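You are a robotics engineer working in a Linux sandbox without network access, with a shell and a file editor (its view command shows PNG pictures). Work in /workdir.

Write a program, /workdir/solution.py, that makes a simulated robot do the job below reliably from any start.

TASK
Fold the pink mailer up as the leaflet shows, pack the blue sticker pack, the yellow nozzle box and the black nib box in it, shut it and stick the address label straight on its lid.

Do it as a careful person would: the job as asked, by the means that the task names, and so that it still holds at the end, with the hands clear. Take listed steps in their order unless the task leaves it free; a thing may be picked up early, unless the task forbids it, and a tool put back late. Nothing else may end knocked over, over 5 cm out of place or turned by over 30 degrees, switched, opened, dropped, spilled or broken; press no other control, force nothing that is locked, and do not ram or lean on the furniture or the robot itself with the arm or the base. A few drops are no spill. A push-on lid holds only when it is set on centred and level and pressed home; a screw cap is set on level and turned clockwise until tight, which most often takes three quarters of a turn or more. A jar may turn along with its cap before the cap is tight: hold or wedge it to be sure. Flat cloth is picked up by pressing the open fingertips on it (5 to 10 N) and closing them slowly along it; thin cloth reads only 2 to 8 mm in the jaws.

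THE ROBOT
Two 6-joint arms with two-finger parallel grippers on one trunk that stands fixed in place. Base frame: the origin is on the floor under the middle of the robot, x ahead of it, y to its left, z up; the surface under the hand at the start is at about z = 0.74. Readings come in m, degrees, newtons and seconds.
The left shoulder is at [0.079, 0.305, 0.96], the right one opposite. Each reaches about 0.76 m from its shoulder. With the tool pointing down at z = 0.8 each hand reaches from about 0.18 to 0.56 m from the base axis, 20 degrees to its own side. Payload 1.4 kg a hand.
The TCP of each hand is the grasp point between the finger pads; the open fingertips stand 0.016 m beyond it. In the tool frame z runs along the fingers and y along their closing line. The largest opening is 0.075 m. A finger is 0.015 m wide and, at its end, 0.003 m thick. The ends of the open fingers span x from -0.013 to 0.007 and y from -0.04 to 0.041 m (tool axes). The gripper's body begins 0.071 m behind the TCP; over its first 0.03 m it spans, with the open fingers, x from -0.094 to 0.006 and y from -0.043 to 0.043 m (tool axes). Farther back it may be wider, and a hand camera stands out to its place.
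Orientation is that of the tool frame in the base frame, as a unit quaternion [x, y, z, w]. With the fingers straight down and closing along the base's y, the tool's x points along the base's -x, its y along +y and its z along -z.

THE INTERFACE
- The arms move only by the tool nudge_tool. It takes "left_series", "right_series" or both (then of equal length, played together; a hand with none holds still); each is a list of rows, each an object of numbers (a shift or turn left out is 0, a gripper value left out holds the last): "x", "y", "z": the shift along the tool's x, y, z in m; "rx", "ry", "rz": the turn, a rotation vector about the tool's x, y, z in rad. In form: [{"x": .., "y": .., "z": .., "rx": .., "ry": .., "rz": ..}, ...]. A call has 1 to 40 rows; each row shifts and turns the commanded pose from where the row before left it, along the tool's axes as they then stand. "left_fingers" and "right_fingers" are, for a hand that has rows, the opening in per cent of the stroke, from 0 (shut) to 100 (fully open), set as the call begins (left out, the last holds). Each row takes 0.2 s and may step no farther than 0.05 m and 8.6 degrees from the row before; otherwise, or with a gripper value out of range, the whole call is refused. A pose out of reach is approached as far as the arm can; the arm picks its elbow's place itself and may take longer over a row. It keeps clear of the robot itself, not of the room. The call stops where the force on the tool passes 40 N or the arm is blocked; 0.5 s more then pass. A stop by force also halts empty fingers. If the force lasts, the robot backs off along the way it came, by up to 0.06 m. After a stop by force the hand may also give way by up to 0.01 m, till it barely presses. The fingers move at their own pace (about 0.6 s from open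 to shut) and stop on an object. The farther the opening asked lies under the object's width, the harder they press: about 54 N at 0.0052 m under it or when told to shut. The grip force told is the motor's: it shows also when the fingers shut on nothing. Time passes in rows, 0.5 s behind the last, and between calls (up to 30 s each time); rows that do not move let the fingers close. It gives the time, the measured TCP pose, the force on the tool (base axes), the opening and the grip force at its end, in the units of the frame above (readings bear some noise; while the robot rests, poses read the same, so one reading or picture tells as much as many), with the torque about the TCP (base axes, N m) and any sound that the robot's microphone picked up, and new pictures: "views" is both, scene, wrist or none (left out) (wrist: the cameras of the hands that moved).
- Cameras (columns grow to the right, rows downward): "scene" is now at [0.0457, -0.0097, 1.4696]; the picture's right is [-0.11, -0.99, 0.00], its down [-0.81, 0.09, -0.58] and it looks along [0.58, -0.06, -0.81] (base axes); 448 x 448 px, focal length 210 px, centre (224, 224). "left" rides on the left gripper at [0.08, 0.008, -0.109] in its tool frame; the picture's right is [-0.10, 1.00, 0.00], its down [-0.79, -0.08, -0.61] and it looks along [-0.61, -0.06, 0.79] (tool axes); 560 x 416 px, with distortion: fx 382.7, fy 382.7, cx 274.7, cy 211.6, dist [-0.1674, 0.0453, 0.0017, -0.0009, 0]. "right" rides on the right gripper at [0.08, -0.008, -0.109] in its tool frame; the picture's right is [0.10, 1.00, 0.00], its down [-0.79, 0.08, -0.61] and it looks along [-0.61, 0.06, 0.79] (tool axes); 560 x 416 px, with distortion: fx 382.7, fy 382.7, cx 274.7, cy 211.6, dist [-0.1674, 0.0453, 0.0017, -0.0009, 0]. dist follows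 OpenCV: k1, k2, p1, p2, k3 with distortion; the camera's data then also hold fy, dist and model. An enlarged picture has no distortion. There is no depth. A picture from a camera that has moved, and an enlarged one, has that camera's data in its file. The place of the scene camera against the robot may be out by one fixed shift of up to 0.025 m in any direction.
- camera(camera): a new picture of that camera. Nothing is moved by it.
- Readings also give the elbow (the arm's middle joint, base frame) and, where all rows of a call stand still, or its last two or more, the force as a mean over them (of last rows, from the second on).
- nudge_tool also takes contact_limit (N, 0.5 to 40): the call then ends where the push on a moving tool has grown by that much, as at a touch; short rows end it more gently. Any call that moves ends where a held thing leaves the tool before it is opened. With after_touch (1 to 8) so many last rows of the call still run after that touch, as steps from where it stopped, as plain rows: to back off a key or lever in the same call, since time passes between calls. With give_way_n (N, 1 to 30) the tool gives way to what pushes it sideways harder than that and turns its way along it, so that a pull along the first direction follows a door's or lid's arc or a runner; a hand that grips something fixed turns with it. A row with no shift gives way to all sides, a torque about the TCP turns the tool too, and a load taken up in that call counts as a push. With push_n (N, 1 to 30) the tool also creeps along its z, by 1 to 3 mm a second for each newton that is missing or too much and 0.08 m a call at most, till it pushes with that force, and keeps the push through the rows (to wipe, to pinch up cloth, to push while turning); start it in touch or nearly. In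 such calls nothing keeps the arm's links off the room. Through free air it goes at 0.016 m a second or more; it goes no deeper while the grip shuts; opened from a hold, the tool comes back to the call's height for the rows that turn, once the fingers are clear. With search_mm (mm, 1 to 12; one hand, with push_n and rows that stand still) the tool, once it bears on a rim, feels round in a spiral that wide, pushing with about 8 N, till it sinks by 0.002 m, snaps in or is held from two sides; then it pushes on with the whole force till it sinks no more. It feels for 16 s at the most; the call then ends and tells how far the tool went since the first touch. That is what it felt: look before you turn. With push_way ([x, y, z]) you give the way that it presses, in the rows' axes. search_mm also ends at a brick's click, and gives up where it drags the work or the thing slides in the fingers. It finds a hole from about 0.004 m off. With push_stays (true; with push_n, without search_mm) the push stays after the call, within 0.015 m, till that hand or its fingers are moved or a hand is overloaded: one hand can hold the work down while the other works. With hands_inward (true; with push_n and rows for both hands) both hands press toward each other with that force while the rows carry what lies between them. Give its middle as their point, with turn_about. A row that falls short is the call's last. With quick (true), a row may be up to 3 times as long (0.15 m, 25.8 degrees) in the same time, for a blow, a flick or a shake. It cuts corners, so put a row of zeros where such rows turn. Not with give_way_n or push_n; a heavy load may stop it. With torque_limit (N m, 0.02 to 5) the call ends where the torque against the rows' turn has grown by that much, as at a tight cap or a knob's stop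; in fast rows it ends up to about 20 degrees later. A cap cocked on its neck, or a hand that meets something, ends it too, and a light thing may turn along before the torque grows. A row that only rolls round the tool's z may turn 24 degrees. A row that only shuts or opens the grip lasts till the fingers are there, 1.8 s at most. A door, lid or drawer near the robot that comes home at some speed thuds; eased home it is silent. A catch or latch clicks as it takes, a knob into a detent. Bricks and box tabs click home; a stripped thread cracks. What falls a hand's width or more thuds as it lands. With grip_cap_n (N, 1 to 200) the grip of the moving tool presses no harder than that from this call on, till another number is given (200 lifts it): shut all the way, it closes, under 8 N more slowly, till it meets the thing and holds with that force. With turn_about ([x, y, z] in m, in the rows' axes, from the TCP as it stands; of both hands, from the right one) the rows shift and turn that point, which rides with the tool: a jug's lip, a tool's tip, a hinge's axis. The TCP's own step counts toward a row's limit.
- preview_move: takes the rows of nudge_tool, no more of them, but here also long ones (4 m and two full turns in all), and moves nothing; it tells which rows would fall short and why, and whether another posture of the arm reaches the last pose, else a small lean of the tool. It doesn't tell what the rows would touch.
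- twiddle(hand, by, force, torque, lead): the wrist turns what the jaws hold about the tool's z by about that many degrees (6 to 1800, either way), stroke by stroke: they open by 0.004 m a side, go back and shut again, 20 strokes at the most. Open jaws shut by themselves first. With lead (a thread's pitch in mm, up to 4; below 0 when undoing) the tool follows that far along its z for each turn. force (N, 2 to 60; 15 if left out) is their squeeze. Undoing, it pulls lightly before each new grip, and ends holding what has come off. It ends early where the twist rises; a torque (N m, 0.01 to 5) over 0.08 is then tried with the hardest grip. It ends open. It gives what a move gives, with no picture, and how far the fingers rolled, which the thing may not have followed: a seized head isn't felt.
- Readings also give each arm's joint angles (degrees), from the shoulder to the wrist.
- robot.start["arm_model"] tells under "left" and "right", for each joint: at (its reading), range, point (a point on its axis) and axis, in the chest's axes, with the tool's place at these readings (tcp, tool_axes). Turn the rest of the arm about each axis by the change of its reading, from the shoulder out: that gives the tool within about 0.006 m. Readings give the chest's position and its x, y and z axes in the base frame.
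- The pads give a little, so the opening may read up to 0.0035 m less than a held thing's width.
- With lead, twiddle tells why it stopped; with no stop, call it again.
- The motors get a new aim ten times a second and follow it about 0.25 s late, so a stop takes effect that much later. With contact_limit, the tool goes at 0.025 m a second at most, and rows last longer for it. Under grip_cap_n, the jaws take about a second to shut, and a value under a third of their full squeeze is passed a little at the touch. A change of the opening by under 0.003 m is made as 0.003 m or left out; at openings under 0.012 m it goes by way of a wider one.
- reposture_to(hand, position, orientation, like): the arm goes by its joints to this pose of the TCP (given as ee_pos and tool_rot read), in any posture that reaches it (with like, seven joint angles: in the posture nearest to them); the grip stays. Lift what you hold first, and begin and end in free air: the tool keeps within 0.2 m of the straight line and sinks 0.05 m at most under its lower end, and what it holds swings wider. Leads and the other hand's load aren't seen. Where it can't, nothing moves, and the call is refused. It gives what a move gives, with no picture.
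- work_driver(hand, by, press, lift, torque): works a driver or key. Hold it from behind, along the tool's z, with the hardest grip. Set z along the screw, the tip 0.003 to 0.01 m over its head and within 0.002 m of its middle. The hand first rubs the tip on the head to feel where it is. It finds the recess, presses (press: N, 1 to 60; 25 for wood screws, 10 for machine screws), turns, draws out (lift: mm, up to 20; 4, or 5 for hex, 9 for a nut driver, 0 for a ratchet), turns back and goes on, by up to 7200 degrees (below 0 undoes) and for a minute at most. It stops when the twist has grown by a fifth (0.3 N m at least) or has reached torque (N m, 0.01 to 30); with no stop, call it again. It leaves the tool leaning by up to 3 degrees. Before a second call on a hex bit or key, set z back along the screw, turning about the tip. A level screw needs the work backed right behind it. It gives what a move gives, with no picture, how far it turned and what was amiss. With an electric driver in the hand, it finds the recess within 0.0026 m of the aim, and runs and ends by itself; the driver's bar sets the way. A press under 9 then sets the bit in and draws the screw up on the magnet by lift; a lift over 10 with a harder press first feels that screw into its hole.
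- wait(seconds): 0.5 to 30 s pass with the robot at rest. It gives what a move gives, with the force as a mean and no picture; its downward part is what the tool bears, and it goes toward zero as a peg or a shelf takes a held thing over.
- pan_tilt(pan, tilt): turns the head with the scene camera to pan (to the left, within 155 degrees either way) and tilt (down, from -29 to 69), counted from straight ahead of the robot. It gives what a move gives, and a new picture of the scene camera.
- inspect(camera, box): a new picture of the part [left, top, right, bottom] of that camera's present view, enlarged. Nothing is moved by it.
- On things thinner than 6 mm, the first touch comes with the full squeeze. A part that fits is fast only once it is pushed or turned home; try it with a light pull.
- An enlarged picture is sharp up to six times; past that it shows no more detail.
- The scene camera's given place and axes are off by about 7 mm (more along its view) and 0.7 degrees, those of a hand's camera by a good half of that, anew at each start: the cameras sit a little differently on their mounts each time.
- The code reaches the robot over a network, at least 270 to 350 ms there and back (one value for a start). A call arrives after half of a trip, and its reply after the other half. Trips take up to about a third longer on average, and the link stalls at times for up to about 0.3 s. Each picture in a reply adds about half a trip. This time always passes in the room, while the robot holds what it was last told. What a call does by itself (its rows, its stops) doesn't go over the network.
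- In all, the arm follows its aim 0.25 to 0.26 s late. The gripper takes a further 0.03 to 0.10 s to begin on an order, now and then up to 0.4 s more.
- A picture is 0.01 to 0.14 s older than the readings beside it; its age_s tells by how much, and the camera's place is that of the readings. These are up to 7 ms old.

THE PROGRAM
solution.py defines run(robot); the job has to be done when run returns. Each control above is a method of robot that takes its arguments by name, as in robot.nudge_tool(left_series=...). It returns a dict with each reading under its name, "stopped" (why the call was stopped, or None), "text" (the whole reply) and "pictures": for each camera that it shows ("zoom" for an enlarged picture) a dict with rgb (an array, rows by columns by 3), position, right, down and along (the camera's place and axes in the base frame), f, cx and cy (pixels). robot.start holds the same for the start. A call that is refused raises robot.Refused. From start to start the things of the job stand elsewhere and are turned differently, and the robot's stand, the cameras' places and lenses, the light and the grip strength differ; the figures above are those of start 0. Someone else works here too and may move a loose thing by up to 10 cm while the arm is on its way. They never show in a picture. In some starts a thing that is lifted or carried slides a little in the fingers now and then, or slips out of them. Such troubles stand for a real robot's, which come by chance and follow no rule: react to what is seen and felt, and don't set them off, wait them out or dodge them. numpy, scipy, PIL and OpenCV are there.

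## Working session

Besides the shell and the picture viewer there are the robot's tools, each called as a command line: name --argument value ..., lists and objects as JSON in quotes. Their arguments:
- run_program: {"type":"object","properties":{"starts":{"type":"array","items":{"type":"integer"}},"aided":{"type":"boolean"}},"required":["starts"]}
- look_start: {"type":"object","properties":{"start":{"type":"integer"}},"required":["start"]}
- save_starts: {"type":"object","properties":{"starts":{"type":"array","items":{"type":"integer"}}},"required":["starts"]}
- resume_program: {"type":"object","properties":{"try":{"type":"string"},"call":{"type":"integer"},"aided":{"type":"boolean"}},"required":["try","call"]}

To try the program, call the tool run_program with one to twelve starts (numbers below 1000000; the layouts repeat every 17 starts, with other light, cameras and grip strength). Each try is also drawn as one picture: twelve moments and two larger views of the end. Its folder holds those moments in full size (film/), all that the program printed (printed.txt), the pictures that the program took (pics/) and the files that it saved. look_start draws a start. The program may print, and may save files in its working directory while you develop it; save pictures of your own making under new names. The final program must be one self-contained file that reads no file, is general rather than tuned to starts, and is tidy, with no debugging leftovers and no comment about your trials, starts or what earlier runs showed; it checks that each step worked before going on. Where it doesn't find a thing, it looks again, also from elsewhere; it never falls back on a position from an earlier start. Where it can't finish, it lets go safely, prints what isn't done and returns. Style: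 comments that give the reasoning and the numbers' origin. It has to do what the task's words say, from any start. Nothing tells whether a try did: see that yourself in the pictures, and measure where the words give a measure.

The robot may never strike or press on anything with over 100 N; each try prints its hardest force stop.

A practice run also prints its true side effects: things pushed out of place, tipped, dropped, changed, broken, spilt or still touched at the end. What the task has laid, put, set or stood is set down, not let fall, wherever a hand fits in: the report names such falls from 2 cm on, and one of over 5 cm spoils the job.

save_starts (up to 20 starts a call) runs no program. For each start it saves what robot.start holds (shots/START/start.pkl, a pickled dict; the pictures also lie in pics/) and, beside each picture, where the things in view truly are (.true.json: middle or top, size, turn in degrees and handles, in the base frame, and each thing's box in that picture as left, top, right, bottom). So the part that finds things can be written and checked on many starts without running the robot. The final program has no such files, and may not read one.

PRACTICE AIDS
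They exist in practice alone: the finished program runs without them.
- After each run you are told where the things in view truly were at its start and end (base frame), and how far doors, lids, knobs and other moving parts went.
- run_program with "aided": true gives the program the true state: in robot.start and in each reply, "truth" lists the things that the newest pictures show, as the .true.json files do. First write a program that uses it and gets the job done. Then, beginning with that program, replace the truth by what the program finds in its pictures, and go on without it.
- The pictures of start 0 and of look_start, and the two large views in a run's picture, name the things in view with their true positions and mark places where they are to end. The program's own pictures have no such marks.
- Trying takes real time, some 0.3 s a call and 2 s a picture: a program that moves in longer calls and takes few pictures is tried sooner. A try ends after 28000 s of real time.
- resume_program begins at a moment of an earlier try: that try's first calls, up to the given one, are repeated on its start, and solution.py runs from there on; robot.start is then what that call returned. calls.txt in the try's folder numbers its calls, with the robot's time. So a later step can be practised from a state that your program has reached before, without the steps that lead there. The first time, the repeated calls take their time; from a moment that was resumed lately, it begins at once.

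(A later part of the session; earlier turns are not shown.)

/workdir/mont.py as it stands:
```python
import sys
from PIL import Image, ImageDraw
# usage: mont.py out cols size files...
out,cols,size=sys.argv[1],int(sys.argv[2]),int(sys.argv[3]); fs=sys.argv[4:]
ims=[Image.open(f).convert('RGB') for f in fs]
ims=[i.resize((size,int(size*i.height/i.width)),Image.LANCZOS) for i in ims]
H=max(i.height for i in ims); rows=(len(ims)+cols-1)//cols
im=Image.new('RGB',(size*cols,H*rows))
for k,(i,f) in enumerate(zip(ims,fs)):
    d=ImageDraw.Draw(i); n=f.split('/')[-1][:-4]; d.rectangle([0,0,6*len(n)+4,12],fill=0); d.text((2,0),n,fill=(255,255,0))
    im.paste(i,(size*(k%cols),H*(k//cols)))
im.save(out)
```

View /workdir/runs/071_start218/film.png

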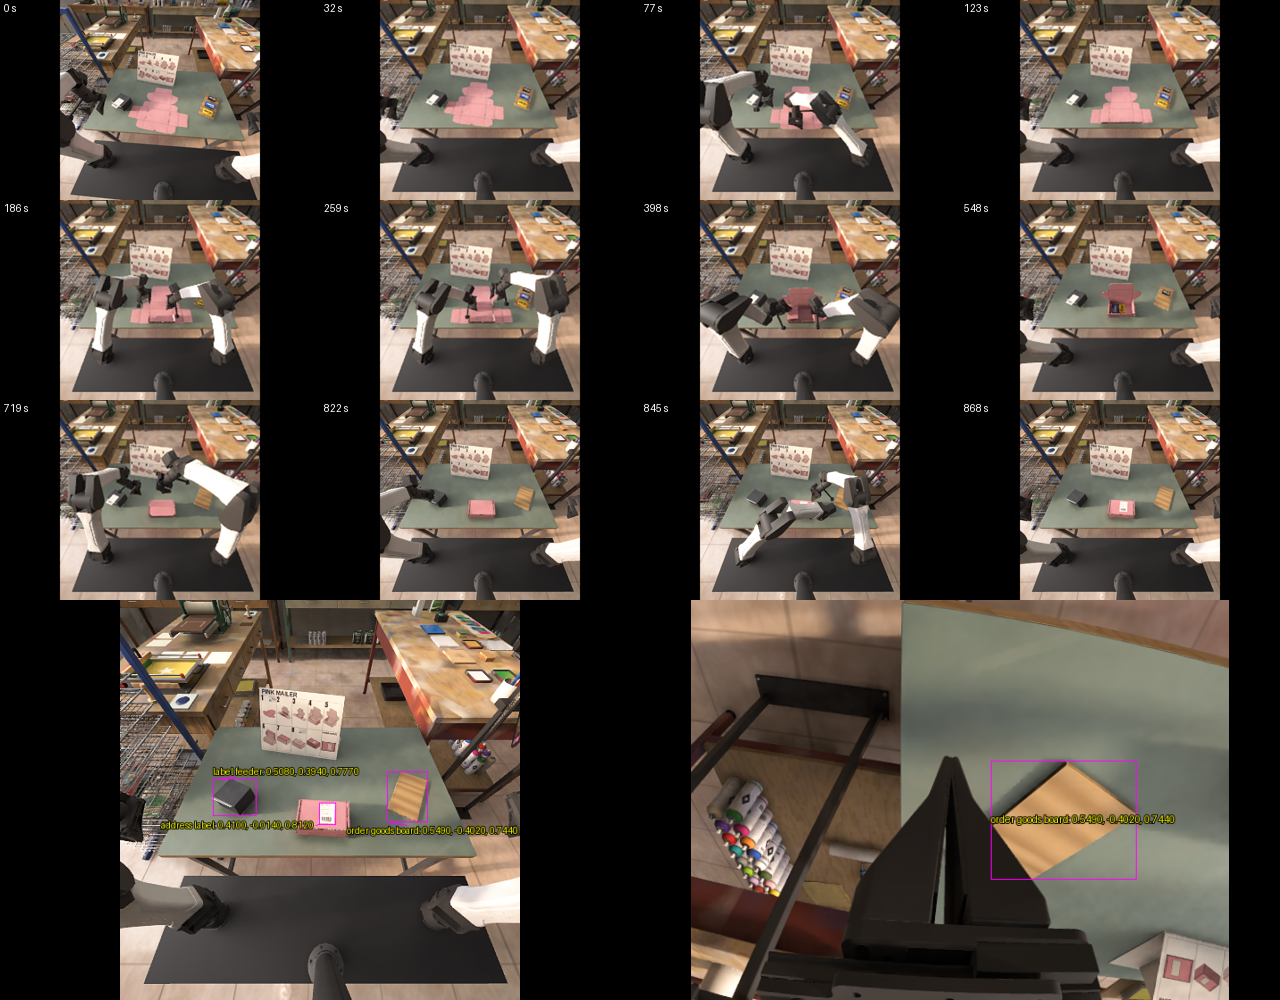

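```bash
cd /workdir; cat src/h_lid.py; cat src/j_job.py; cat src/z_run.py
```

```text
HINGE = vec(0, 64, 72.5)                # the lid's crease, once the back wall stands


def lid_point(opening, tuck=0.0, along=0.0):
    """The point `along` the tuck from its crease, with the lid `opening` degrees open and the tuck bent by `tuck`."""
    return HINGE + 125 * vec(0, -cos(opening), sin(opening)) + along * vec(0, -cos(opening - tuck), sin(opening - tuck))


class Shutting(Packing):
    """Steps 6 and 7 of the leaflet."""

    def beside_lid(self, side, place, back=0.0, point=TIP):
        """The hand reaches in from the side, under the tuck, with a finger before and behind the lid."""
        rot = tool(side * U, (side * U, 58))
        return self.at(vec(*place) - back * rot[:, 2], rot, ZERO, point)

    def fold_wing(self, side):
        out, gap = side * U, 46
        rot, crease = tool(out, (out, 58)), vec(side * 92.5, 64, 150)
        point, hold = finger(rot, -V, gap), self.beside_lid(-side, (-side * 62, 64, 187))
        outside = self.beside_lid(-side, (-side * 62, 64, 187), 60)
        self.rig.go({side: self.beside_lid(side, (side * 180, 82, 185), 0, point), -side: outside},
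                    gaps={side: gap, -side: 50})
        self.rig.go({side: self.beside_lid(side, (side * 125, 82, 150), 0, point), -side: hold}, 25)
        self.rig.grip(-side, 0, grip_cap_n=60)
        self.st('lid held', side, -side) #dbg
        angles = range(-15, 166, 15)
        pushes = [np.clip(a / 10, 0, 4) * (-sin(a) * out - cos(a) * V) for a in angles]
        arc = [self.at(crease + 36 * (cos(a) * out - sin(a) * V), rot, push, point) for a, push in zip(angles, pushes)]
        # The hand on the lid pushes back, so that the light box stays where it is.
        braced = [hold.moved(force=self.box.rot @ (-0.7 * push - 8 * Z)) for push in pushes]
        for part in (slice(0, 5), slice(5, 9), slice(9, 13)):
            self.rig.go({side: arc[part], -side: braced[part]}, 12)
            self.st('swept', side, -side) #dbg
        self.rig.go({side: self.at(crease - 36 * out - 2 * V, rot), -side: hold}, 5, {side: 0}, hold=8, grip_cap_n=20)
        self.st('clamped', side, -side) #dbg
        self.rig.grip(side, 50)
        self.rig.move(side, self.beside_lid(side, (side * 62, 62, 215)), 15)
        self.rig.grip(-side, 50)
        self.angles["wing", side] = 95
        self.hint(self.angles) #dbg
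        self.rig.go({side: self.beside_lid(side, (side * 120, 62, 220)), -side: outside}, 25)
        self.st('wing', side) #dbg

    def fold_tuck(self, side):
        """Bend the tuck in a pinch. Left resting at about 55 degrees, its springback will hold the lid shut."""
        self.rig.move(side, self.beside_lid(side, (side * 120, 64, 228)), gap=50)
        self.rig.move(side, self.beside_lid(side, (side * 45, 64, 225)), 25)
        self.rig.grip(side, 0, grip_cap_n=200)
        rot = tool(side * U, (side * U, 58))

        def bent(angle, force=8):
            # The push down the lid keeps the box from tipping or sliding.
            return self.at(side * 45 * U + lid_point(90, angle, 27.5), turn(U, angle) @ rot, -force * Z)
        self.rig.move(side, [bent(a) for a in range(0, 51, 10)])
        self.st('50', side) #dbg
        self.rig.move(side, [bent(a) for a in (60, 70, 78, 84)], hold=22)
        self.st('100', side) #dbg
        self.rig.move(side, [bent(a) for a in (74, 64, 54)] + [bent(48, 0)])
        self.angles["tuck"] = 46
        self.hint(self.angles) #dbg
        self.rig.grip(side, 30)
        aim = self.rig.arm[side].aim
        self.rig.move(side, aim.moved(-75 * aim.rot[:, 2]), 20)
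        self.st('tuck', side) #dbg

    def tuck_in(self, side):
        """One fingertip on the tuck swings the lid down and bends the tuck in past the front wall,
        while the other hand stands behind the box. The second finger then pushes the lid home."""
        out, gap, opening, tuck = side * U, 62, 180 - self.angles["back"] - self.angles["lid"], self.angles["tuck"]
        back, stop = tool(-out, (-out, 48), (V, 22)), vec(0, 68, 55)

        def pose(place, lean, force=ZERO, way=-V, gap=gap):
            rot = tool(out, (out, 32), (-V, lean))
            return self.at(place + lag, rot, force, finger(rot, way, gap))

        def on_tuck(angle, bend, lean, force=0.0, above=0.0):
            normal = vec(0, sin(angle - bend), cos(angle - bend))
            return pose(lid_point(angle, bend, 53) + (5 + above) * normal, lean, -force * normal)

        def miss():
            return self.box.local(self.rig.arm[side].aim.place) - lag - self.felt(side)
        lag, aside = ZERO, self.at((-side * 165, 70, 130), tool(-out, (-out, 45)))
        self.rig.go({side: self.way_to(side, on_tuck(opening, tuck, 14, 0, 14), 262), -side: [aside] * 3},
                    gaps={side: gap, -side: 0}, hold=1)
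        lag = 0.8 * miss()
        self.st('over', side) #dbg
        self.hint({'lid': 85}) #dbg
        # Each state is the lid's opening, the tuck's bend, the hand's lean and its push.
        states = ((80, 50, 14, 0.5), (68, 54, 16, 1), (55, 58, 22, 1.5), (44, 61, 24, 2), (38, 64, 24, 2))
        lowering = [on_tuck(a, max(bend, tuck), lean, force) for a, bend, lean, force in states if a < max(opening, 40)]
        self.rig.move(side, [on_tuck(opening, tuck, 14)] + lowering, 10, hold=1)
        self.st('lowered', side) #dbg
        self.hint({'lid': 54, 'tuck': 64}) #dbg
        behind = [self.at(stop + 18 * V + 25 * Z - 25 * out, back), self.at(stop + 8 * V, back)]
        self.rig.move(-side, behind + [self.at(stop + V, back)], 25, hold=1)
        self.st('ready', side, -side) #dbg
        self.hint({'lid': 75, 'tuck': 110}) #dbg
        # Along this path (v, z, lean, push) the tuck is bent by over 107 degrees when its edge passes the front wall.
        # After each part the aim is corrected by how far the fingertip lags and the box has slid.
        for way in ([(-76, 123, 24, 3.5), (-67, 118, 22, 4.5), (-59, 112, 18, 5)],
                    [(-51, 103, 13, 5)], [(-51, 99, 13, 5)], [(-51, 84, 16, 5)]):
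            self.rig.go({side: [pose(vec(0, v, z), lean, vec(0, force, -2)) for v, z, lean, force in way],
                         -side: [self.at(stop, back, (1.5 - force) * V) for *_, force in way]}, 6, hold=1)
            slid = (self.felt(-side) - stop) * (U + V)
            self.st((way[-1], miss() + slid), side, -side) #dbg
            lag = lag + (miss() + slid) * vec(0.7, 1.1, 0.8)
        self.hint({'lid': 90, 'tuck': 90}) #dbg
        self.box, lag = Frame(*self.box.world(slid)[:2], self.box.yaw), ZERO

        def on_lid(angle, lean, force):
            return pose(HINGE + 66 * vec(0, -cos(angle), sin(angle)) + 4 * Z, lean, -force * Z, V, OPEN)
        self.rig.go({side: on_lid(20, 10, 5), -side: self.at(stop + 2 * V, back)}, 6, {side: OPEN}, hold=2)
        self.st('taken over', side, -side) #dbg
        self.rig.move(side, [on_lid(10, 6, 8), on_lid(0, 4, 12)], 5, hold=5)
        self.st('home', side, -side) #dbg
        self.rig.move(-side, [self.at(stop + 8 * V, back), self.at(stop + 18 * V + 25 * Z - 25 * out, back),
                              aside, self.at((-side * 250, 0, 180), tool(-V, (-out, 25)))])
        self.rig.move(side, [on_lid(0, 4, 0), on_lid(10, 4, 0), on_lid(10, 4, 0).moved(110 * Z)], 15)
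        self.st('released', side) #dbg
        self.angles.update(lid=90.0, tuck=88.0)

    def press_lid(self, side):
        """Push home a lid whose tuck is already inside the front wall."""
        rot = tool(-V, (-V, 10))
        places = [HINGE + 90 * vec(0, -cos(a), sin(a)) + 3 * Z for a in (35, 20, 10, 0)]
        self.hop({side: self.at(places[0], rot)}, 170, {side: 30})
        self.rig.move(side, [self.at(place, rot, -force * Z) for place, force in zip(places, (0, 4, 8, 14))], 6, hold=5)
        self.rig.move(side, [self.at(places[-1], rot), self.at(places[-1] + 100 * Z, rot)], 15)

    def shut_lid(self):
        # With its tuck outside the front wall the lid springs back to about 55 degrees.
        (self.press_lid if self.angles["lid"] > 68 else self.tuck_in)(self.near())


class Job(Labelling):
    def __init__(self, robot):
        self.rig = Rig(robot)
        self.scene_error, self.angles, self.places = np.zeros(6), {}, {}

    def bend(self, crease, least, action, *others, tries=3):
        """Repeat `action` until a crease rests at `least` degrees or more."""
        name = crease if isinstance(crease, str) else f"{NAME[crease[1]]} {crease[0]}"
        self.achieve(f"the {name} panel is not folded", lambda: self.angles.get(crease, 0) >= least,
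                     action, crease, *others, tries=tries)

    def lay_out(self):
        self.station = choose_place(self.scene, self.box, self.table[0][0], self.places["address label"],
                                    [self.places[name] for name in GOODS]) if not MOCK else Frame(*MOCK_BOX)
        print('station', self.table, self.station.origin, self.station.yaw) #dbg
        self.slide_blank(self.station)
        self.look()
        self.square_blank(self.station, 6)

    def flat_step(self, crease, least, action, *others, tries=3):
        """As long as both sides lie flat, a blank that has strayed can be slid back first."""
        def attempt():
            if max(self.angles.get((name, s), 0) for name in ("outer", "inner") for s in NAME) < 10:
                self.square_blank(self.station, 14)
            action()
        self.bend(crease, least, attempt, *others, tries=tries)

    def roll(self):
        self.roll_sides(self.near())
        self.look()

    def shut(self):
        self.bend("lid", 82, self.shut_lid, "tuck", tries=4)

    def give_up(self):
        """Set down what is being carried, let go and clear the work."""
        arm = self.rig.arm[RIGHT]
        if arm.gap > 30 and self.rig.reply["right_gripper_force"] > 5:
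            self.rig.move(RIGHT, arm.here().moved((5 - arm.here().place[2]) * Z), 10, contact_limit=10)
        self.let_go()
        self.park()

    def steps(self):
        """The leaflet's steps, each as a name and what is to be done."""
        def sides(name, crease, least, action, *others, tries=4):
            return [(name.format(NAME[s]), partial(self.flat_step, (crease, s), least, partial(action, s),
                                                   *[(other, s) for other in others], tries=tries)) for s in NAME]
        return [
            ("find the things", self.survey),
            ("lay the blank out", self.lay_out),
            ("fold the front wall",
             partial(self.flat_step, "front", 70, lambda: self.fold_front(self.near()), tries=7)),
            *sides("fold the {} front ear", "front ear", 78, self.fold_front_ear),
            *sides("fold the {} back ear", "back ear", 78, self.crease_back_ear),
            *sides("raise the {} side", "outer", 22, self.raise_side, "inner"),
            ("lock the side walls", self.roll),
            ("pack the goods", self.pack),
            *[(f"fold the {NAME[s]} wing", partial(self.bend, ("wing", s), 80, partial(self.fold_wing, s)))
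              for s in (RIGHT, LEFT)],
            ("fold the tuck", partial(self.bend, "tuck", 35, lambda: self.fold_tuck(-self.near()))),
            ("shut the lid", self.shut),
            ("stick the label on", self.label_lid),
            ("see that the lid has stayed shut", self.shut),
        ]


def run(robot):
    job = Job(robot)
    steps = job.steps()
    for number, (_, step) in enumerate(steps):
        try:
            step()
        except (Failed, robot.Refused) as trouble:
            print(f"Stopped: {trouble}. Not done: {', '.join(name for name, _ in steps[number:])}.")
            with suppress(robot.Refused):
                job.give_up()
            return
    print("The mailer is folded, packed, shut and labelled.")
```

```bash
cd /workdir; cat src/e_seeing.py
```

```text
# Length, width and height of each thing, as measured in pictures.
GOODS = {"blue sticker pack": (85, 52, 16), "yellow nozzle box": (75, 48, 16), "black nib box": (70, 40, 16)}
LABEL = (90, 60, 0)
BOARD, FEEDER = 8.0, 75.0               # the heights at which the goods and the label lie
# From where the hands picture the blank: the fingertips' place, the camera's swing, the lean forward and outward.
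POSTURES = ((130, 70, 170, 0, 5, 10), (110, 110, 130, 0, 35, 12), (140, -20, 125, 0, 0, 28),
            (100, 20, 150, 45, 18, 18), (90, -20, 125, 90, 5, 30), (105, -40, 190, 80, 12, 12))


class Seeing(Hands):
    """Finding the things, and keeping track of them."""

    def hand_views(self):
        return [HandView(self.rig.reply["pictures"][arm.name], arm)
                for arm in self.rig.arm.values() if arm.name in self.rig.reply["pictures"]]

    def scene_view(self, points=None, margin=0.0):
        """The head camera's picture, enlarged around `points`, and corrected once the camera is calibrated."""
        if points is None:
            view = View(self.rig.robot.camera(camera="scene")["pictures"]["scene"])
        else:
            pixels = self.scene.project(np.concatenate([points + margin * way for way in (U, -U, V, -V)]))[0]
            middle, half = (pixels.min(0) + pixels.max(0)) / 2, max(38, np.ptp(pixels, axis=0).max() / 2 + 4)
            size = np.array(self.scene.light.shape[::-1] * 2)
            window = np.r_[middle - half, middle + half].clip(0, size).astype(int).tolist()
            view = View(self.rig.robot.inspect(camera="scene", box=window)["pictures"]["zoom"])
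        view.shift_by(self.scene_error, view.place)
        return view

    def park(self):
        """Both hands up and out to the sides, where they hide nothing from the head camera."""
        poses = {s: Pose(vec(240, -s * 525, 230), tool(-U, (s * V - U, 12))) for s in NAME}
        away = {s: pose for s, pose in poses.items()
                if np.linalg.norm(self.rig.arm[s].aim.at(TIP) - pose.place) > 30 or s in self.rig.adrift}
        if away:
            self.hop(away, 120)

    def looks(self, points, margin):
        """Pictures of a place, for as long as more are wanted: from the head, then from each hand."""
        self.park()
        yield self.scene_view(points, margin)
        middle = points.mean(0)
        for side in sorted(NAME, key=lambda s: s * middle[1]):
            # A hand's camera looks 37 degrees ahead of its fingers.
            place = vec(np.clip(middle[0] - 110, 250, 380), -side * np.clip(-side * middle[1], 0, 480), 300)
            self.hop({side: Pose(place, tool(-U))}, 300, {side: OPEN}, hold=1, views="wrist")
            views = self.hand_views()
            self.park()
            yield from views

    def find_mailer(self):
        self.rig.go({s: arm.aim.moved() for s, arm in self.rig.arm.items()}, gaps={LEFT: OPEN, RIGHT: OPEN})
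        self.park()
        for pan in (0, 25, -25):
            self.scene = View(self.rig.robot.pan_tilt(pan=pan, tilt=57)["pictures"]["scene"])
            self.box = find_blank(self.scene)
            if self.box:
                return
        raise Failed("the flat mailer is not to be seen")

    def calibrate_arms(self):
        """Picture the blank from postures like those of the work to come, and fit the errors of arms and head."""
        for _ in range(3):
            stand = Frame(np.clip(self.box.origin[0], 350, 400), np.clip(self.box.origin[1], -90, 90), 0)
            views = []
            for u, v, z, swing, forward, outward in POSTURES:
                rot = {s: tool(turn(Z, s * swing) @ -V, (-V, forward), (s * U, outward)) for s in NAME}
                self.rig.go({s: stand.pose(vec(s * u, v, z), rot[s]) for s in NAME}, hold=2, views="wrist")
                views += self.hand_views()
            self.park()
            if MOCK: return #dbg
            before, self.scene = self.box, self.scene_view()
            self.box = find_blank(self.scene) or before
            # The pictures only fit together if nobody has moved the blank meanwhile.
            if np.linalg.norm(self.box.origin - before.origin) < 12 and abs(wrap(self.box.yaw - before.yaw)) < 6:
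                break
        self.box, errors = calibrate(list(self.rig.arm.values()), views, self.box)
        print('cal', np.array([e for _, e in errors]), *[f'\n  {np.degrees(a.offsets)} {a.shift} {a.mount[:3]}' for a in self.rig.arm.values()]) #dbg
        for arm in self.rig.arm.values():
            arm.rebase()
        blank = Mailer(self.box, {})
        view = self.scene_view(blank.corners(), 30)
        place, rot = view.place, view.rot
        view.shift_by(np.r_[self.box.origin - match_outline(blank, [view], 50, 3).box.origin, ZERO], place)
        fit_mailer(blank, [view], (15, 0.012), reach=(12, 8, 5, 3, 2), backed_too=False)
        self.scene_error = np.r_[view.place - place, unspin(view.rot @ rot.T)]
        self.scene.shift_by(self.scene_error, self.scene.place)
        self.set_gauge() #dbg

    def survey(self):
        self.find_mailer()
        self.calibrate_arms()
        self.table = find_table(self.scene) if not MOCK else (vec(200, -650), vec(1000, 650))
        self.find_label()
        for name in GOODS:
            self.find_thing(name)

    def look(self, *creases):
        """Measure where the mailer stands, and the angles of the creases that were worked on."""
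        if MOCK: self.park(); self.hint(self.angles); return self.st('look') #dbg
        choices = {crease: range(0, 111, 5) for crease in creases}
        best = (Mailer(self.box, self.angles), 0.0)
        for shift, swing in ((25, 10), (120, 40), (25, 10)):
            guess = Mailer(best[0].box, self.angles)
            for view in self.looks(guess.corners(), shift):
                fitted = track(match_outline(guess, [view], shift, swing), view, choices)
                best = fitted if fitted[1] > best[1] else best
                if shift < 100 or best[1] > 0.3:
                    break
            # In a close view half of the edges or more are found when the fit is right, and a fifth when it is wrong.
            if best[1] > 0.4 and shift < 100:
                break
        self.seen(*best, creases, view) #dbg
        if best[1] < 0.25:
            raise Failed("the mailer is not to be seen")
        self.box, self.angles, self.view = best[0].box, best[0].angles, view

    def glance(self):
        """Check, with the hands where they are, that the mailer has not been moved; look properly if it has."""
        if MOCK: return #dbg
        guess = Mailer(self.box, self.angles)
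        mailer, share = track(guess, self.scene_view(guess.corners(), 25), {})
        print('    glance', self.box.local(mailer.box.origin)[:2], round(mailer.box.yaw - self.box.yaw, 1), round(share, 2)) #dbg
        if share < 0.35 or np.linalg.norm(mailer.box.origin - self.box.origin) > 4:
            self.look()

    def spot(self, view, colour, size, base, near, span):
        """A closer fit of a block that has been seen at about `near`."""
        return find_block(view, colour, size, base, near.origin - span, near.origin + span,
                          near.yaw + np.arange(-9, 10, 1.0), 1.0)

    def search(self, name, colour, size, base, yaws, least):
        """Look for a thing around where it was last seen, then all over the table."""
        table = self.table[0] + 20, vec(750, self.table[1][1] - 20)
        # A thing may have been moved by 100 mm. Goods that have not been seen yet lie within 200 mm of the others.
        known = [frame.origin[:2] for key, frame in self.places.items() if {key, name} <= set(GOODS)]
        known, span = ([self.places[name].origin[:2]], 130) if name in self.places else (known, 200)
        regions = [np.clip(np.mean(known, 0) + vec([-span], [span]), *table)] if known else []
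        # The feeder is as black as the nib box. Its middle lies 38 mm behind the label's.
        feeder = [(self.places["address label"].world(38 * V), 150)] if name in GOODS else []
        for low, high in regions + [table]:
            for view in self.looks(np.c_[[low, high, (low[0], high[1]), (high[0], low[1])], np.zeros(4)], 40):
                wrong = list(feeder)
                for _ in range(3):
                    frame = find_block(view, colour, size, base, low, high, yaws, 2.5, wrong)[0]
                    close = view if isinstance(view, HandView) else self.scene_view(frame.origin[None] + base * Z, 90)
                    frame = find_block(close, colour, size, base, frame.origin - 28, frame.origin + 28, yaws, 2.0)[0]
                    frame, score = self.spot(close, colour, size, base, frame, 6)
                    self.found(name, frame, score) #dbg
                    if score > least:
                        self.places[name] = frame
                        return frame, close
                    wrong.append((frame.origin, 60))
        raise Failed(f"the {name} is not to be seen")

    def find_thing(self, name):
        """One of the goods, and the height of what it lies on."""
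        if MOCK: self.park(); c, y = things.place(START % 17, name); self.places.setdefault(name, Frame(c[0], c[1], y)); return self.places[name], 8 #dbg
        colour, size = name.split()[0], GOODS[name]
        thing, view = self.search(name, colour, size, BOARD, range(0, 180, 6), 0.38)
        beside = thing.world([(s * (size[1] / 2 + 14), v, 0) for s in NAME for v in (-25, 0, 25)])
        around = view.sample(view.pink, view.project(beside)[0])
        if (around < GREEN).mean() > 0.6 or (around > 2 * PINK).mean() > 0.6:
            return self.spot(view, colour, size, 0.0, thing, 12)[0], 0.0
        return thing, BOARD

    def find_label(self):
        if MOCK: self.park(); c, y = things.place(START % 17, 'address label'); self.places['address label'] = Frame(c[0], c[1], y + 90); return self.places['address label'] #dbg
        return self.search("address label", "white", LABEL, FEEDER, range(-78, 79, 6), 0.43)[0]
```

```bash
cd /workdir; cat src/c_eyes.py; grep -c "look" runs/071_start218/log.txt; python3 mont.py /tmp/m.png 2 640 runs/071_start218/v_17_look.png runs/071_start218/v_18_look.png runs/071_start218/v_19_look.png runs/071_start218/v_20_look.png
```

```text
# Pinkness is about 0.2 on the card, 0 on anything grey and -0.09 on the green table.
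PINK, GREEN = 0.08, -0.03


class View:
    """A picture and the camera that took it. `rot` holds the picture's right, down and along."""

    def __init__(self, picture):
        self.lens = [picture["f"], picture.get("fy", picture["f"])], [picture["cx"] - 0.5, picture["cy"] - 0.5]
        self.dist = picture.get("dist", np.zeros(5))
        self.place = 1000 * np.array(picture["position"]) - TABLE
        self.rot = spin(unspin(np.column_stack([picture[key] for key in ("right", "down", "along")])))
        self.rgb = cv2.GaussianBlur(picture["rgb"].astype(np.float32), (0, 0), 0.8)
        self.light = self.rgb.sum(2) + 30
        # The cameras squeeze highlights, which bleaches sunlit card; the logarithm undoes that.
        self.hue = -np.log(1 - self.rgb.transpose(2, 0, 1) / 262)
        self.hue /= self.hue.sum(0) + 0.2
        red, green, blue = self.hue
        self.pink = red + blue - 2 * green
        bleached = (self.rgb[..., 0] > 248) & (red > 0.95 * green)
        self.pink[bleached] = 2 * PINK
        # Floor and board can be as red as the card, but they are orange: the card is about as blue as it is green.
        orange = (green - blue > 0.01 + 0.25 * (red - green)) & (red - green > 0.04) & (self.light > 250) & ~bleached
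        # 1 on the card, -1 on what lies behind it, 0 on what may hide it.
        self.card = np.where(orange | (self.pink < GREEN), -1, self.pink > PINK).astype(np.float32)

    def shift_by(self, motion, pivot):
        """Correct the camera's place by a shift and a rotation vector about `pivot`."""
        rot = spin(motion[3:])
        self.place, self.rot = pivot + rot @ (self.place - pivot) + motion[:3], rot @ self.rot

    def project(self, points):
        """Pixels of world points, and whether they lie in the picture."""
        seen = (points - self.place) @ self.rot
        depth = np.maximum(seen[..., 2], 1.0)
        x, y = seen[..., 0] / depth, seen[..., 1] / depth
        k1, k2, p1, p2 = self.dist[:4]
        square = np.minimum(x * x + y * y, 2.0)
        radial = 1 + k1 * square + k2 * square * square
        pixels = np.stack([x * radial + 2 * p1 * x * y + p2 * (square + 2 * x * x),
                           y * radial + 2 * p2 * x * y + p1 * (square + 2 * y * y)], -1) * self.lens[0] + self.lens[1]
        return pixels, (depth > 20) & (pixels > 4).all(-1) & (pixels < np.array(self.light.shape[::-1]) - 5).all(-1)

    @staticmethod
    def sample(image, pixels):
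        return map_coordinates(image, [pixels[..., 1], pixels[..., 0]], order=1, mode="nearest")

    def plan(self, image, height, corner, size, scale):
        """`image` drawn on the level plane at `height`; rows run along x, columns along y, from `corner`."""
        x, y = np.meshgrid(*(c + np.arange(0, s, scale) for c, s in zip(corner, size)), indexing="ij")
        pixels, seen = self.project(np.stack([x, y, np.full(x.shape, height)], -1))
        pixels = np.where(seen[..., None], pixels, -9).astype(np.float32)
        return cv2.remap(image, pixels, None, cv2.INTER_LINEAR)


def edge_table(step=5.0):
    """Points along each panel's outline: panel, place, outward normal and the crease it lies on."""
    table = []
    for key, (_, _, _, outline) in PANELS.items():
        creases = {k: p[1:3] for k, p in PANELS.items() if p[0] and key in (k, p[0])}
        for a, b in zip(outline, np.roll(outline, -1, 0)):
            length = np.linalg.norm(b - a)
            on = [k for k, (point, axis) in creases.items()
                  if max(np.linalg.norm(cross(p - point, axis)) for p in (a, b)) < 2]
            for t in np.arange(step / 2, length - 2, step):
                point = a + (b - a) * t / length
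                if not (key == "front" and abs(point[0]) < 13):     # the thumb notch
                    table.append((key, point, cross((b - a) / length, Z), on[0] if on else None))
    return table


EDGES = edge_table()


def lineage(key):
    """The creases between the floor and a panel."""
    return [key] + lineage(PANELS[key][0]) if PANELS[key][0] else []


class Mailer:
    """The mailer as it stands: its frame and the angles of its creases."""

    def __init__(self, box, angles):
        self.box, self.angles = box, dict(angles)
        self.placed = {key: (box.rot @ rot, box.world(shift)) for key, (rot, shift) in fold(angles).items()}

    def corners(self):
        return self.box.world(np.concatenate(list(slabs(self.angles).values())))

    def hits(self, eye, points):
        """For the ray from `eye` through each point: how far away it first meets the card, in mm."""
        rays = (points - eye) / np.linalg.norm(points - eye, axis=-1, keepdims=True)
        nearest = np.full(len(points), np.inf)
        for key, (rot, shift) in self.placed.items():
            start, ways, outline = (eye - shift) @ rot, rays @ rot, PANELS[key][3]
            reach = (CARD * (start[2] > 0) - start[2]) / np.where(abs(ways[:, 2]) < 1e-6, 1e-6, ways[:, 2])
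            spots = start + reach[:, None] * ways
            inside = (cross(np.roll(outline, -1, 0) - outline, spots[:, None] - outline)[..., 2] >= 0).all(1)
            nearest = np.where(inside & (reach > 0), np.minimum(nearest, reach), nearest)
        return nearest

    def edges(self, view):
        """The edges that `view` sees: panels, places, pixels, outward normals, whether card lies behind."""
        keys, points, outward = [], [], []
        for key, point, normal, crease in EDGES:
            if crease is None or abs(self.angles.get(crease, 0)) > 30:
                rot, shift = self.placed[key]
                facing = (view.place - shift) @ rot[:, 2] > 0
                keys.append(key)
                points.append(rot @ (point + CARD * facing * Z) + shift)
                outward.append((rot @ normal, rot @ cross(Z, normal)))
        points, outward = np.array(points), np.array(outward)
        pixels, seen = view.project(points)
        across, along = (view.project(points + outward[:, i])[0] - pixels for i in (0, 1))
        normals = along[:, ::-1] * [1, -1] / (np.linalg.norm(along, axis=1, keepdims=True) + 1e-9)
        slant = (across * normals).sum(1)
        normals *= np.sign(slant)[:, None]
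        distance = np.linalg.norm(points - view.place, axis=1)
        # A panel seen nearly edge-on shows its cut edge instead of a face.
        seen &= abs(slant) > 0.2 * view.lens[0][0] / distance
        seen &= self.hits(view.place, points - 2 * outward[:, 0]) > distance - 8
        backed = np.isfinite(self.hits(view.place, points + 6 * outward[:, 0]))
        return [k for k, s in zip(keys, seen) if s], points[seen], pixels[seen], normals[seen], backed[seen]


def edge_offsets(view, pixels, normals, backed, reach):
    """How many pixels outside the expected edge the card ends, and where such an edge was found."""
    steps = np.arange(-reach - 5, reach + 5.1, 0.5)
    line = pixels[:, None] + normals[:, None] * steps[:, None]
    card, pink, light, red = (view.sample(im, line) for im in (view.card, view.pink, view.light, view.rgb[..., 0]))

    def at(profile, shift):
        return profile[:, 10 + 2 * shift:len(steps) - 10 + 2 * shift]
    drop = (at(red, -1) - at(red, 1)) / (at(red, -3) + 20)
    # The hands are grey and dark: their outline in front of the card is no edge of the card.
    open_table = (at(card, 5) < -0.5) | ((at(pink, 5) < PINK / 2) & (at(light, 5) > 0.6 * at(light, -3)))
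    strength = (at(card, -3) > 0.5) * np.where(backed[:, None], abs(drop) * (at(card, 3) > 0.5), drop * open_table)
    best = (strength * (1 - 0.5 * abs(at(steps[None], 0)) / reach)).argmax(1).clip(1, strength.shape[1] - 2)
    before, peak, after = (strength[np.arange(len(best)), best + i] for i in (-1, 0, 1))
    fine = (0.25 * (after - before) / np.maximum(2 * peak - before - after, 1e-3)).clip(-0.5, 0.5)
    return steps[best + 10] + fine, peak > 0.05


def fit_mailer(mailer, views, slack, box_slack=0.0, creases=None, reach=(8, 5, 3, 2, 2), backed_too=True):
    """Fit the mailer's edges to those in `views`, searching `reach` mm to either side in each round.

    The slacks say how far the cameras (mm, rad), the box (mm) and the `creases` (degrees) may be off.
    Returns the fitted mailer, the last round's information matrix and the share of edges found.
    """
    creases = creases or {}
    names = list(creases)
    prior = np.r_[box_slack, box_slack, box_slack / 150, np.radians(list(creases.values())),
                  np.tile(np.repeat(slack, 3), len(views))] + 1e-6
    total, first = np.zeros(len(prior)), 3 + len(names)
    for radius in reach:
        rows, offsets, owners, expected = [], [], [], []
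        for i, view in enumerate(views):
            keys, points, pixels, normals, backed = mailer.edges(view)
            if not keys:
                continue
            grad = np.column_stack([((view.project(points + e)[0] - pixels) * normals).sum(1) for e in np.eye(3)])
            scale = np.linalg.norm(grad, axis=1)
            offset, found = edge_offsets(view, pixels, normals, backed, max(3.0, round(radius * np.median(scale))))
            found &= backed_too | ~backed
            row = np.zeros((len(keys), len(prior)))
            row[:, :2], row[:, 2] = grad[:, :2], cross(points - mailer.box.origin, grad)[:, 2]
            for j, name in enumerate(names):
                rot, shift = mailer.placed[name]
                moves = [name in lineage(key) for key in keys]
                row[:, 3 + j] = moves * (cross(points - rot @ PANELS[name][1] - shift, grad) @ rot @ PANELS[name][2])
            row[:, first + 6 * i:first + 6 * i + 6] = -np.c_[grad, cross(points - view.place, grad)]
            rows.append((row / scale[:, None])[found])
            offsets.append((offset / scale)[found])
            owners += [key for key, f in zip(keys, found) if f]
            expected += keys
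        if len(owners) < 12:
            return mailer, np.diag(prior ** -2), {}
        rows, offsets, step = np.concatenate(rows), np.concatenate(offsets), np.zeros(len(prior))
        # Cauchy weights, tightened step by step; neighbouring points share their error of about 1 mm.
        for width in np.geomspace(radius, max(0.5, radius / 5), 6):
            weights = 1 / (1 + ((offsets - rows @ step) / width) ** 2) / max(1.0, width) ** 2
            information = rows.T @ (weights[:, None] * rows) + np.diag(prior ** -2)
            step = np.linalg.solve(information, rows.T @ (weights * offsets) - total / prior ** 2)
        total += step
        turned = {name: mailer.angles.get(name, 0) + np.degrees(s) for name, s in zip(names, step[3:])}
        mailer = Mailer(Frame(*(mailer.box.origin[:2] + step[:2]), mailer.box.yaw + np.degrees(step[2])),
                        {**mailer.angles, **turned})
        for view, motion in zip(views, step[first:].reshape(-1, 6)):
            view.shift_by(motion, view.place)
    fitting = [key for key, close in zip(owners, abs(offsets - rows @ step) < 1.5) if close]
    return mailer, information, {key: (fitting.count(key), expected.count(key)) for key in set(expected)}


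def match_outline(mailer, views, shift, swing):
    """Slide (by up to `shift` mm) and turn the mailer till pink lies inside its outline and none outside."""
    spread = max(4.0, shift / 5)
    grid = np.stack(np.meshgrid(*[np.arange(-shift, shift + 1, spread)] * 2, [0.0]), -1).reshape(-1, 1, 3)
    turns = np.arange(-swing, swing + 0.1, min(swing, spread / 2.5))
    scores = np.zeros((len(turns), len(grid)))
    for view in views:
        _, points, _, normals, backed = mailer.edges(view)
        points, normals = points[~backed][::2] - mailer.box.origin, normals[~backed][::2]
        if len(points):
            margin = spread * view.lens[0][0] / np.linalg.norm(mailer.box.origin - view.place)
            colour = cv2.GaussianBlur(view.card, (0, 0), margin / 2)
            for i, angle in enumerate(turns):
                pixels, seen = view.project(points @ turn(Z, angle).T + mailer.box.origin + grid)
                inner, outer = (view.sample(colour, pixels + s * margin * normals) for s in (-1, 1))
                scores[i] += ((inner.clip(0) * (-outer).clip(0)) * seen).sum(1)
    i, j = np.unravel_index(scores.argmax(), scores.shape)
    return Mailer(Frame(*(mailer.box.origin + grid[j, 0])[:2], mailer.box.yaw + turns[i]), mailer.angles)


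def agreement(mailer, view, crease):
    """How well the panels beyond a crease explain a picture: by the card's silhouette, by the flutes
    that show as dashes in their cut edges, and by the change of shade where they lie before other card."""
    mask = np.zeros(view.pink.shape, np.uint8)
    for corners in slabs(mailer.angles).values():
        eighths = np.rint(8 * view.project(mailer.box.world(corners))[0]).astype(np.int32)
        cv2.fillConvexPoly(mask, cv2.convexHull(eighths), 1, shift=3)
    scale = view.lens[0][0] / np.linalg.norm(mailer.box.origin - view.place)
    area = view.card[mask > 0].sum() / scale ** 2
    own = [(*mailer.placed[key], point, normal)
           for key, point, normal, on in EDGES if on is None and crease in lineage(key)]
    points, outward, along = np.array([(rot @ (point + CARD / 2 * Z) + shift, rot @ normal, rot @ cross(Z, normal))
                                       for rot, shift, point, normal in own]).transpose(1, 0, 2)
    distance = np.linalg.norm(view.place - points, axis=1)
    seen = ((view.place - points) * outward).sum(1) > 0.3 * distance
    seen &= mailer.hits(view.place, points + 2 * outward) > distance - 8
    lines = (points[:, None, None] + along[:, None, None] * np.arange(-5, 6)[:, None]
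             + cross(outward, along)[:, None, None] * np.arange(-2, 3)[:, None, None])
    steps = np.diff(np.log(view.sample(view.light, view.project(lines[seen])[0])))
    dashes = np.minimum(steps.clip(0).sum(2), (-steps).clip(0).sum(2)).max(1)
    keys, _, pixels, normals, backed = mailer.edges(view)
    mine = backed & np.array([crease in lineage(key) for key in keys], bool)
    across = pixels[mine, None] + normals[mine, None] * scale * np.arange(-3, 4, 2)[:, None]
    shades = np.ptp(np.log(view.sample(view.light, across)), axis=1)
    # A cut edge's dashes change the light by 30 per cent, a panel's edge by 20; a point without either counts against.
    return area / 60 + 2 * (np.minimum(dashes / 0.3, 1) - 0.25).sum() + (np.minimum(shades / 0.2, 1) - 0.5).sum()


def track(mailer, view, choices):
    """Fit the mailer to a picture. `choices` lists, for each crease that may have changed, the angles to try.

    Returns the mailer and the share of its edges that were found where they should be.
    """
    mailer = fit_mailer(mailer, [view], (0, 0), 15, dict.fromkeys(mailer.angles, 8), (12, 8, 5, 3))[0]
    for crease, angles in choices.items():
        mailer = max((Mailer(mailer.box, {**mailer.angles, crease: angle}) for angle in angles),
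                     key=lambda guess: agreement(guess, view, crease))
    mailer, _, counts = fit_mailer(mailer, [view], (0, 0), 10, dict.fromkeys(mailer.angles, 4), (6, 4, 3, 2))
    found, expected = np.sum([(0, 1), *counts.values()], 0)
    return mailer, found / expected


def find_blank(view):
    """The flat blank anywhere on the table, by laying its shape over a plan of the pink areas."""
    scale, corner = 5, (-150, -800)
    card = view.plan(view.card, CARD, corner, (1300, 1600), scale)
    best = (0.0, None)
    for yaw in range(-180, 180, 4):
        shape = np.zeros((141, 141), np.float32)
        for _, _, _, outline in PANELS.values():
            cv2.fillConvexPoly(shape, np.rint(Frame(0, 0, yaw).world(outline)[:, 1::-1] / scale + 70).astype(int), 1)
        shape = 2 * shape - cv2.dilate(shape, np.ones((9, 9)))
        score, (column, row) = cv2.minMaxLoc(cv2.matchTemplate(card, shape, cv2.TM_CCORR))[1::2]
        if score > best[0]:
            best = score, Frame(corner[0] + scale * (row + 70), corner[1] + scale * (column + 70), yaw)
    # In full view the blank and the table around it score about 6000.
    return best[1] if best[0] > 2000 else None


class HandView(View):
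    """A hand camera's picture, placed by the arm's calibration instead of its bare readings."""

    def __init__(self, picture, arm):
        super().__init__(picture)
        self.arm, self.joints, self.reading, self.gap = arm, arm.joints, arm.reading, arm.gap
        self.on_tool = (self.place - arm.reading[0]) @ arm.reading[1], arm.reading[1].T @ self.rot
        self.seat()

    def seat(self):
        self.tool = place, rot = self.arm.true_pose(self.joints, self.reading)
        self.place = place + rot @ (self.on_tool[0] + self.arm.mount[:3]) + self.arm.longer * Z
        self.rot = rot @ spin(self.arm.mount[3:]) @ self.on_tool[1]

    def tips(self):
        """The pixels at which the front corners of the two fingertips should be."""
        corners = [TIP + vec(6, side * (self.gap / 2 + 1.5), 0) for side in NAME]
        return self.project(corners @ self.tool[1].T + self.tool[0])[0]


def seen_tips(views):
    """The apexes of the dark fingers in a hand's pictures; they stay put while the background changes."""
    light = np.percentile([view.light for view in views], 75, axis=0).astype(np.float32)
    found = []
    for left, top in (views[0].tips() - [26, 24]).astype(int):
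        window = cv2.resize(light[top:top + 64, left:left + 52], None, fx=4, fy=4, interpolation=cv2.INTER_CUBIC)
        dark = window < (np.percentile(window, 8) + np.median(window[:40])) / 2
        _, labels, stats, _ = cv2.connectedComponentsWithStats(dark.astype(np.uint8))
        label = 1 + stats[1:, 4].argmax()
        row = stats[label, 1]
        columns = np.nonzero(labels[min(row + 10, 255)] == label)[0]
        # 2.5 px under its apex a finger is 9 px wide; any other shape is something else.
        good = 28 <= len(columns) <= 44
        found.append((left + columns.mean() / 4 - 0.4, top + row / 4 - 0.5) if good else (np.nan, np.nan))
    return np.array(found)


def calibrate(arms, views, box):
    """Fit the arms' errors and the blank's frame to pictures of the flat blank and of the fingertips.

    Returns the frame and by how many mm each picture disagrees with the fitted model.
    """
    # The spreads of joint offsets, shoulder place and camera mount, and of the blank's first estimate.
    prior = np.r_[np.tile(np.r_[np.radians([1.5] * 3 + [3] * 3), [6.0] * 3, [3.0] * 3, [0.008] * 3], 2), 20, 20, 3]
    tips = {arm: seen_tips([view for view in views if view.arm is arm]) for arm in arms}
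    firsts = {view.arm: view for view in views}

    def apply(values):
        for arm, own in zip(arms, values[:30].reshape(2, 15)):
            arm.offsets, arm.shift, arm.mount = own[:6], own[6:9], own[9:]
        for view in views:
            view.seat()
        return Frame(*(box.origin[:2] + values[-3:-1]), box.yaw + values[-1])

    def errors(values):
        frame = apply(values)
        return [np.r_[frame.world(place) - view.place, unspin(frame.rot @ rot @ view.rot.T)]
                for view, place, rot, _ in measured]

    def residuals(values):
        poses = [whiten @ error for error, (*_, whiten) in zip(errors(values), measured)]
        fingers = [2 * np.nan_to_num(firsts[arm].tips() - tips[arm]).ravel() for arm in arms]
        return np.concatenate([*poses, *fingers, values / prior])

    values = np.zeros(len(prior))
    for first_round in (True, False, False):
        blank, measured = Mailer(apply(values), {}), []
        for view in views:
            start = match_outline(blank, [view], 55, 8) if first_round else blank
            slack, reach = ((15, 0.06), (14, 10, 6, 3, 2, 2)) if first_round else ((5, 0.02), (6, 4, 2, 2))
            _, information, share = fit_mailer(start, [view], slack, reach=reach, backed_too=False)
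            if sum(found for found, _ in share.values()) >= 40:
                # Edges are found to 0.3 mm, and the arm's model holds to about 0.7 mm and 0.15 degrees.
                spread = 0.1 * np.linalg.inv(information)[3:, 3:] + np.diag([0.7] * 3 + [0.0025] * 3) ** 2
                measured.append((view, start.box.local(view.place), start.box.rot.T @ view.rot,
                                 np.linalg.inv(np.linalg.cholesky(spread))))
        values = least_squares(residuals, values, x_scale=prior, loss="soft_l1" if first_round else "cauchy",
                               f_scale=3.0, max_nfev=12).x
    return apply(values), [(view, np.linalg.norm(error[:3])) for error, (view, *_) in zip(errors(values), measured)]


def likeness(view, colour):
    """How well each pixel fits a colour, from 0 to 1. The ramps begin where board and table end."""
    def ramp(values, none, full):
        return ((values - none) / (full - none)).clip(0, 1)
    red, green, blue = view.hue
    if colour == "blue":
        return ramp(blue - np.maximum(red, green), 0.02, 0.12)
    if colour == "yellow":              # the board is orange: much like yellow, but redder
        return ramp(green - blue - 0.5 * (red - green - 0.1).clip(0), 0.11, 0.21)
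    if colour == "white":               # bright even in its weakest channel; where that is saturated, pink is not real
        least = view.rgb.min(2)
        bright = np.log((least + 15) / (np.percentile(least, 98.5) + 15))
        return ramp(bright, -1, -0.1) * (1 - 0.7 * ramp(view.pink, 0.05, 0.15) * (least < 240))
    # Gloss can make black as bright as the table, but never as green.
    bright = np.log(view.light / np.median(view.light))
    grey = ramp(red - blue, 0.2, 0.1) * ramp(blue - red, 0.16, 0.08) * ramp(view.pink, 0.14, 0.07)
    return grey * (ramp(view.pink, -0.06, -0.02) * ramp(bright, 0.5, 0.1) + ramp(bright, -0.1, -0.7)) / 2


def find_block(view, colour, size, base, low, high, yaws, scale, avoid=()):
    """A block of a colour and size (length, width, height) that stands at height `base`
    between `low` and `high`, but not in the circles (middle, radius) to `avoid`.

    Returns its frame, with V along its length, and by how much it stands out: 1 at best.
    """
    length, width, height = size
    reach, image = int((np.hypot(length, width) / 2 + 8) / scale), likeness(view, colour)
    corner, extent = low[:2] - reach * scale, (high - low)[:2].clip(0) + (2 * reach + 0.5) * scale
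    # Closing wipes out the print. Its side faces show in one plan or the other, but not in both.
    top, foot = (cv2.morphologyEx(view.plan(image, z, corner, extent, scale),
                                  cv2.MORPH_CLOSE, np.ones((int(13 / scale) | 1,) * 2)) for z in (base + height, base))
    x, y = scale * np.mgrid[-reach:reach + 1, -reach:reach + 1].astype(np.float32)
    best = (None, -np.inf)
    for yaw in yaws:
        beyond = np.maximum(abs(x * cos(yaw) + y * sin(yaw)) - length / 2, abs(y * cos(yaw) - x * sin(yaw)) - width / 2)
        inside, outline = ((0.5 + (margin - beyond) / scale).clip(0, 1).astype(np.float32) for margin in (0, 8))
        rim = outline - inside
        score = (cv2.matchTemplate(top, inside / inside.sum(), cv2.TM_CCORR)
                 - cv2.matchTemplate(np.minimum(top, foot), rim / rim.sum(), cv2.TM_CCORR))
        for place, radius in avoid:
            row, column = ((place[:2] - corner) / scale - reach).astype(int).tolist()
            cv2.circle(score, (column, row), int(radius / scale), -1, -1)
        peak, (column, row) = cv2.minMaxLoc(score)[1::2]
        if peak > best[1]:
            best = Frame(*(corner + scale * vec(row + reach, column + reach)), yaw), peak
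    return best


def find_table(view):
    """The near right and the far left corner of the table top."""
    scale, corner, size = 4, vec(140, -900), vec(1000, 1800)
    pink = cv2.blur(view.plan(view.pink, 0, corner, size, scale), (3, 3))
    bare = cv2.morphologyEx((pink < 0.8 * GREEN).astype(np.uint8), cv2.MORPH_OPEN, np.ones((7, 7)))
    low, high = (scale * vec(*(np.median(mask.argmax(axis)[mask.sum(axis) > 60]) for axis in (0, 1)))
                 for mask in (bare, bare[::-1, ::-1]))
    return corner + low, corner + size - high


def choose_place(view, box, edge, label, goods):
    """The frame in which the blank and the hands have most room to work."""
    def gaps(points, frame, middle, half):
        beyond = abs(frame.local(points) - middle)[:, :2] - half
        return np.linalg.norm(beyond.clip(0), axis=1) + beyond.max(1).clip(max=0)
    # The leaflet's stand is whatever lies behind the blank and is not table.
    scale, corner = 4, vec(560, -500)
    stand = (cv2.blur(view.plan(view.pink, 0, corner, (320, 1000), scale), (3, 3)) > GREEN).astype(np.uint8)
    for _, _, _, outline in PANELS.values():
        cv2.fillConvexPoly(stand, np.rint((box.world(outline)[:, 1::-1] - corner[::-1]) / scale).astype(int), 0)
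    room = scale * cv2.distanceTransform(1 - cv2.morphologyEx(stand, cv2.MORPH_OPEN, np.ones((9, 25))), cv2.DIST_L2, 3)
    outline = np.array([point for _, point, _, _ in EDGES][::4])
    tips = vec([-268, 0, 0], [268, 0, 0])
    hands = np.array([(s * u, v, 0) for s in NAME
                      for u, v in ((290, -10), (295, 40), (295, 90), (215, 130), (215, 180))])
    # The hand that lifts the front wall has to stay 212 mm out, clear of the robot's mounting plate.
    # It needs table to stand on in front of the wall, or else the wall must overhang the table.
    depths = [x for x in range(366, 500, 4) if x - 135 > edge + 18 or edge - 54 < x - 135 < edge - 16]

    def cost(frame):
        card = frame.world(outline)
        # The feeder stands 75 mm high and is in the hands' way. The board is low; it ends 65 by 43 mm from each thing.
        # With upright fingers a hand reaches its back ear up to 500 mm from the shoulder.
        lacks = [24 - gaps(frame.world(hands), label, 38 * V, 60).min(), 15 - gaps(card, label, 38 * V, 60).min(),
                 2 * (max(np.linalg.norm(frame.world((s * 130, 92, 0)) - (79, -s * 305, 0)) for s in NAME) - 498),
                 10 - map_coordinates(room, ((card[:, :2] - corner) / scale).T, order=1, cval=99).min()]
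        for points, wanted in ((card, 10), (frame.world(tips), 12)):
            lacks.append(wanted - min(gaps(points, thing, ZERO, (43, 65)).min() for thing in goods))
        awkward = 0.1 * frame.origin[0] + (frame.origin[1] / 50) ** 2 + (frame.yaw / 3) ** 2
        return awkward + ((vec(*lacks).clip(0) / 3) ** 2).sum()
    frames = (Frame(x, y, yaw) for x in depths[:12] for y in range(-190, 131, 6) for yaw in (-8, -4, 0, 4, 8))
    return min(frames, key=cost)
21
```

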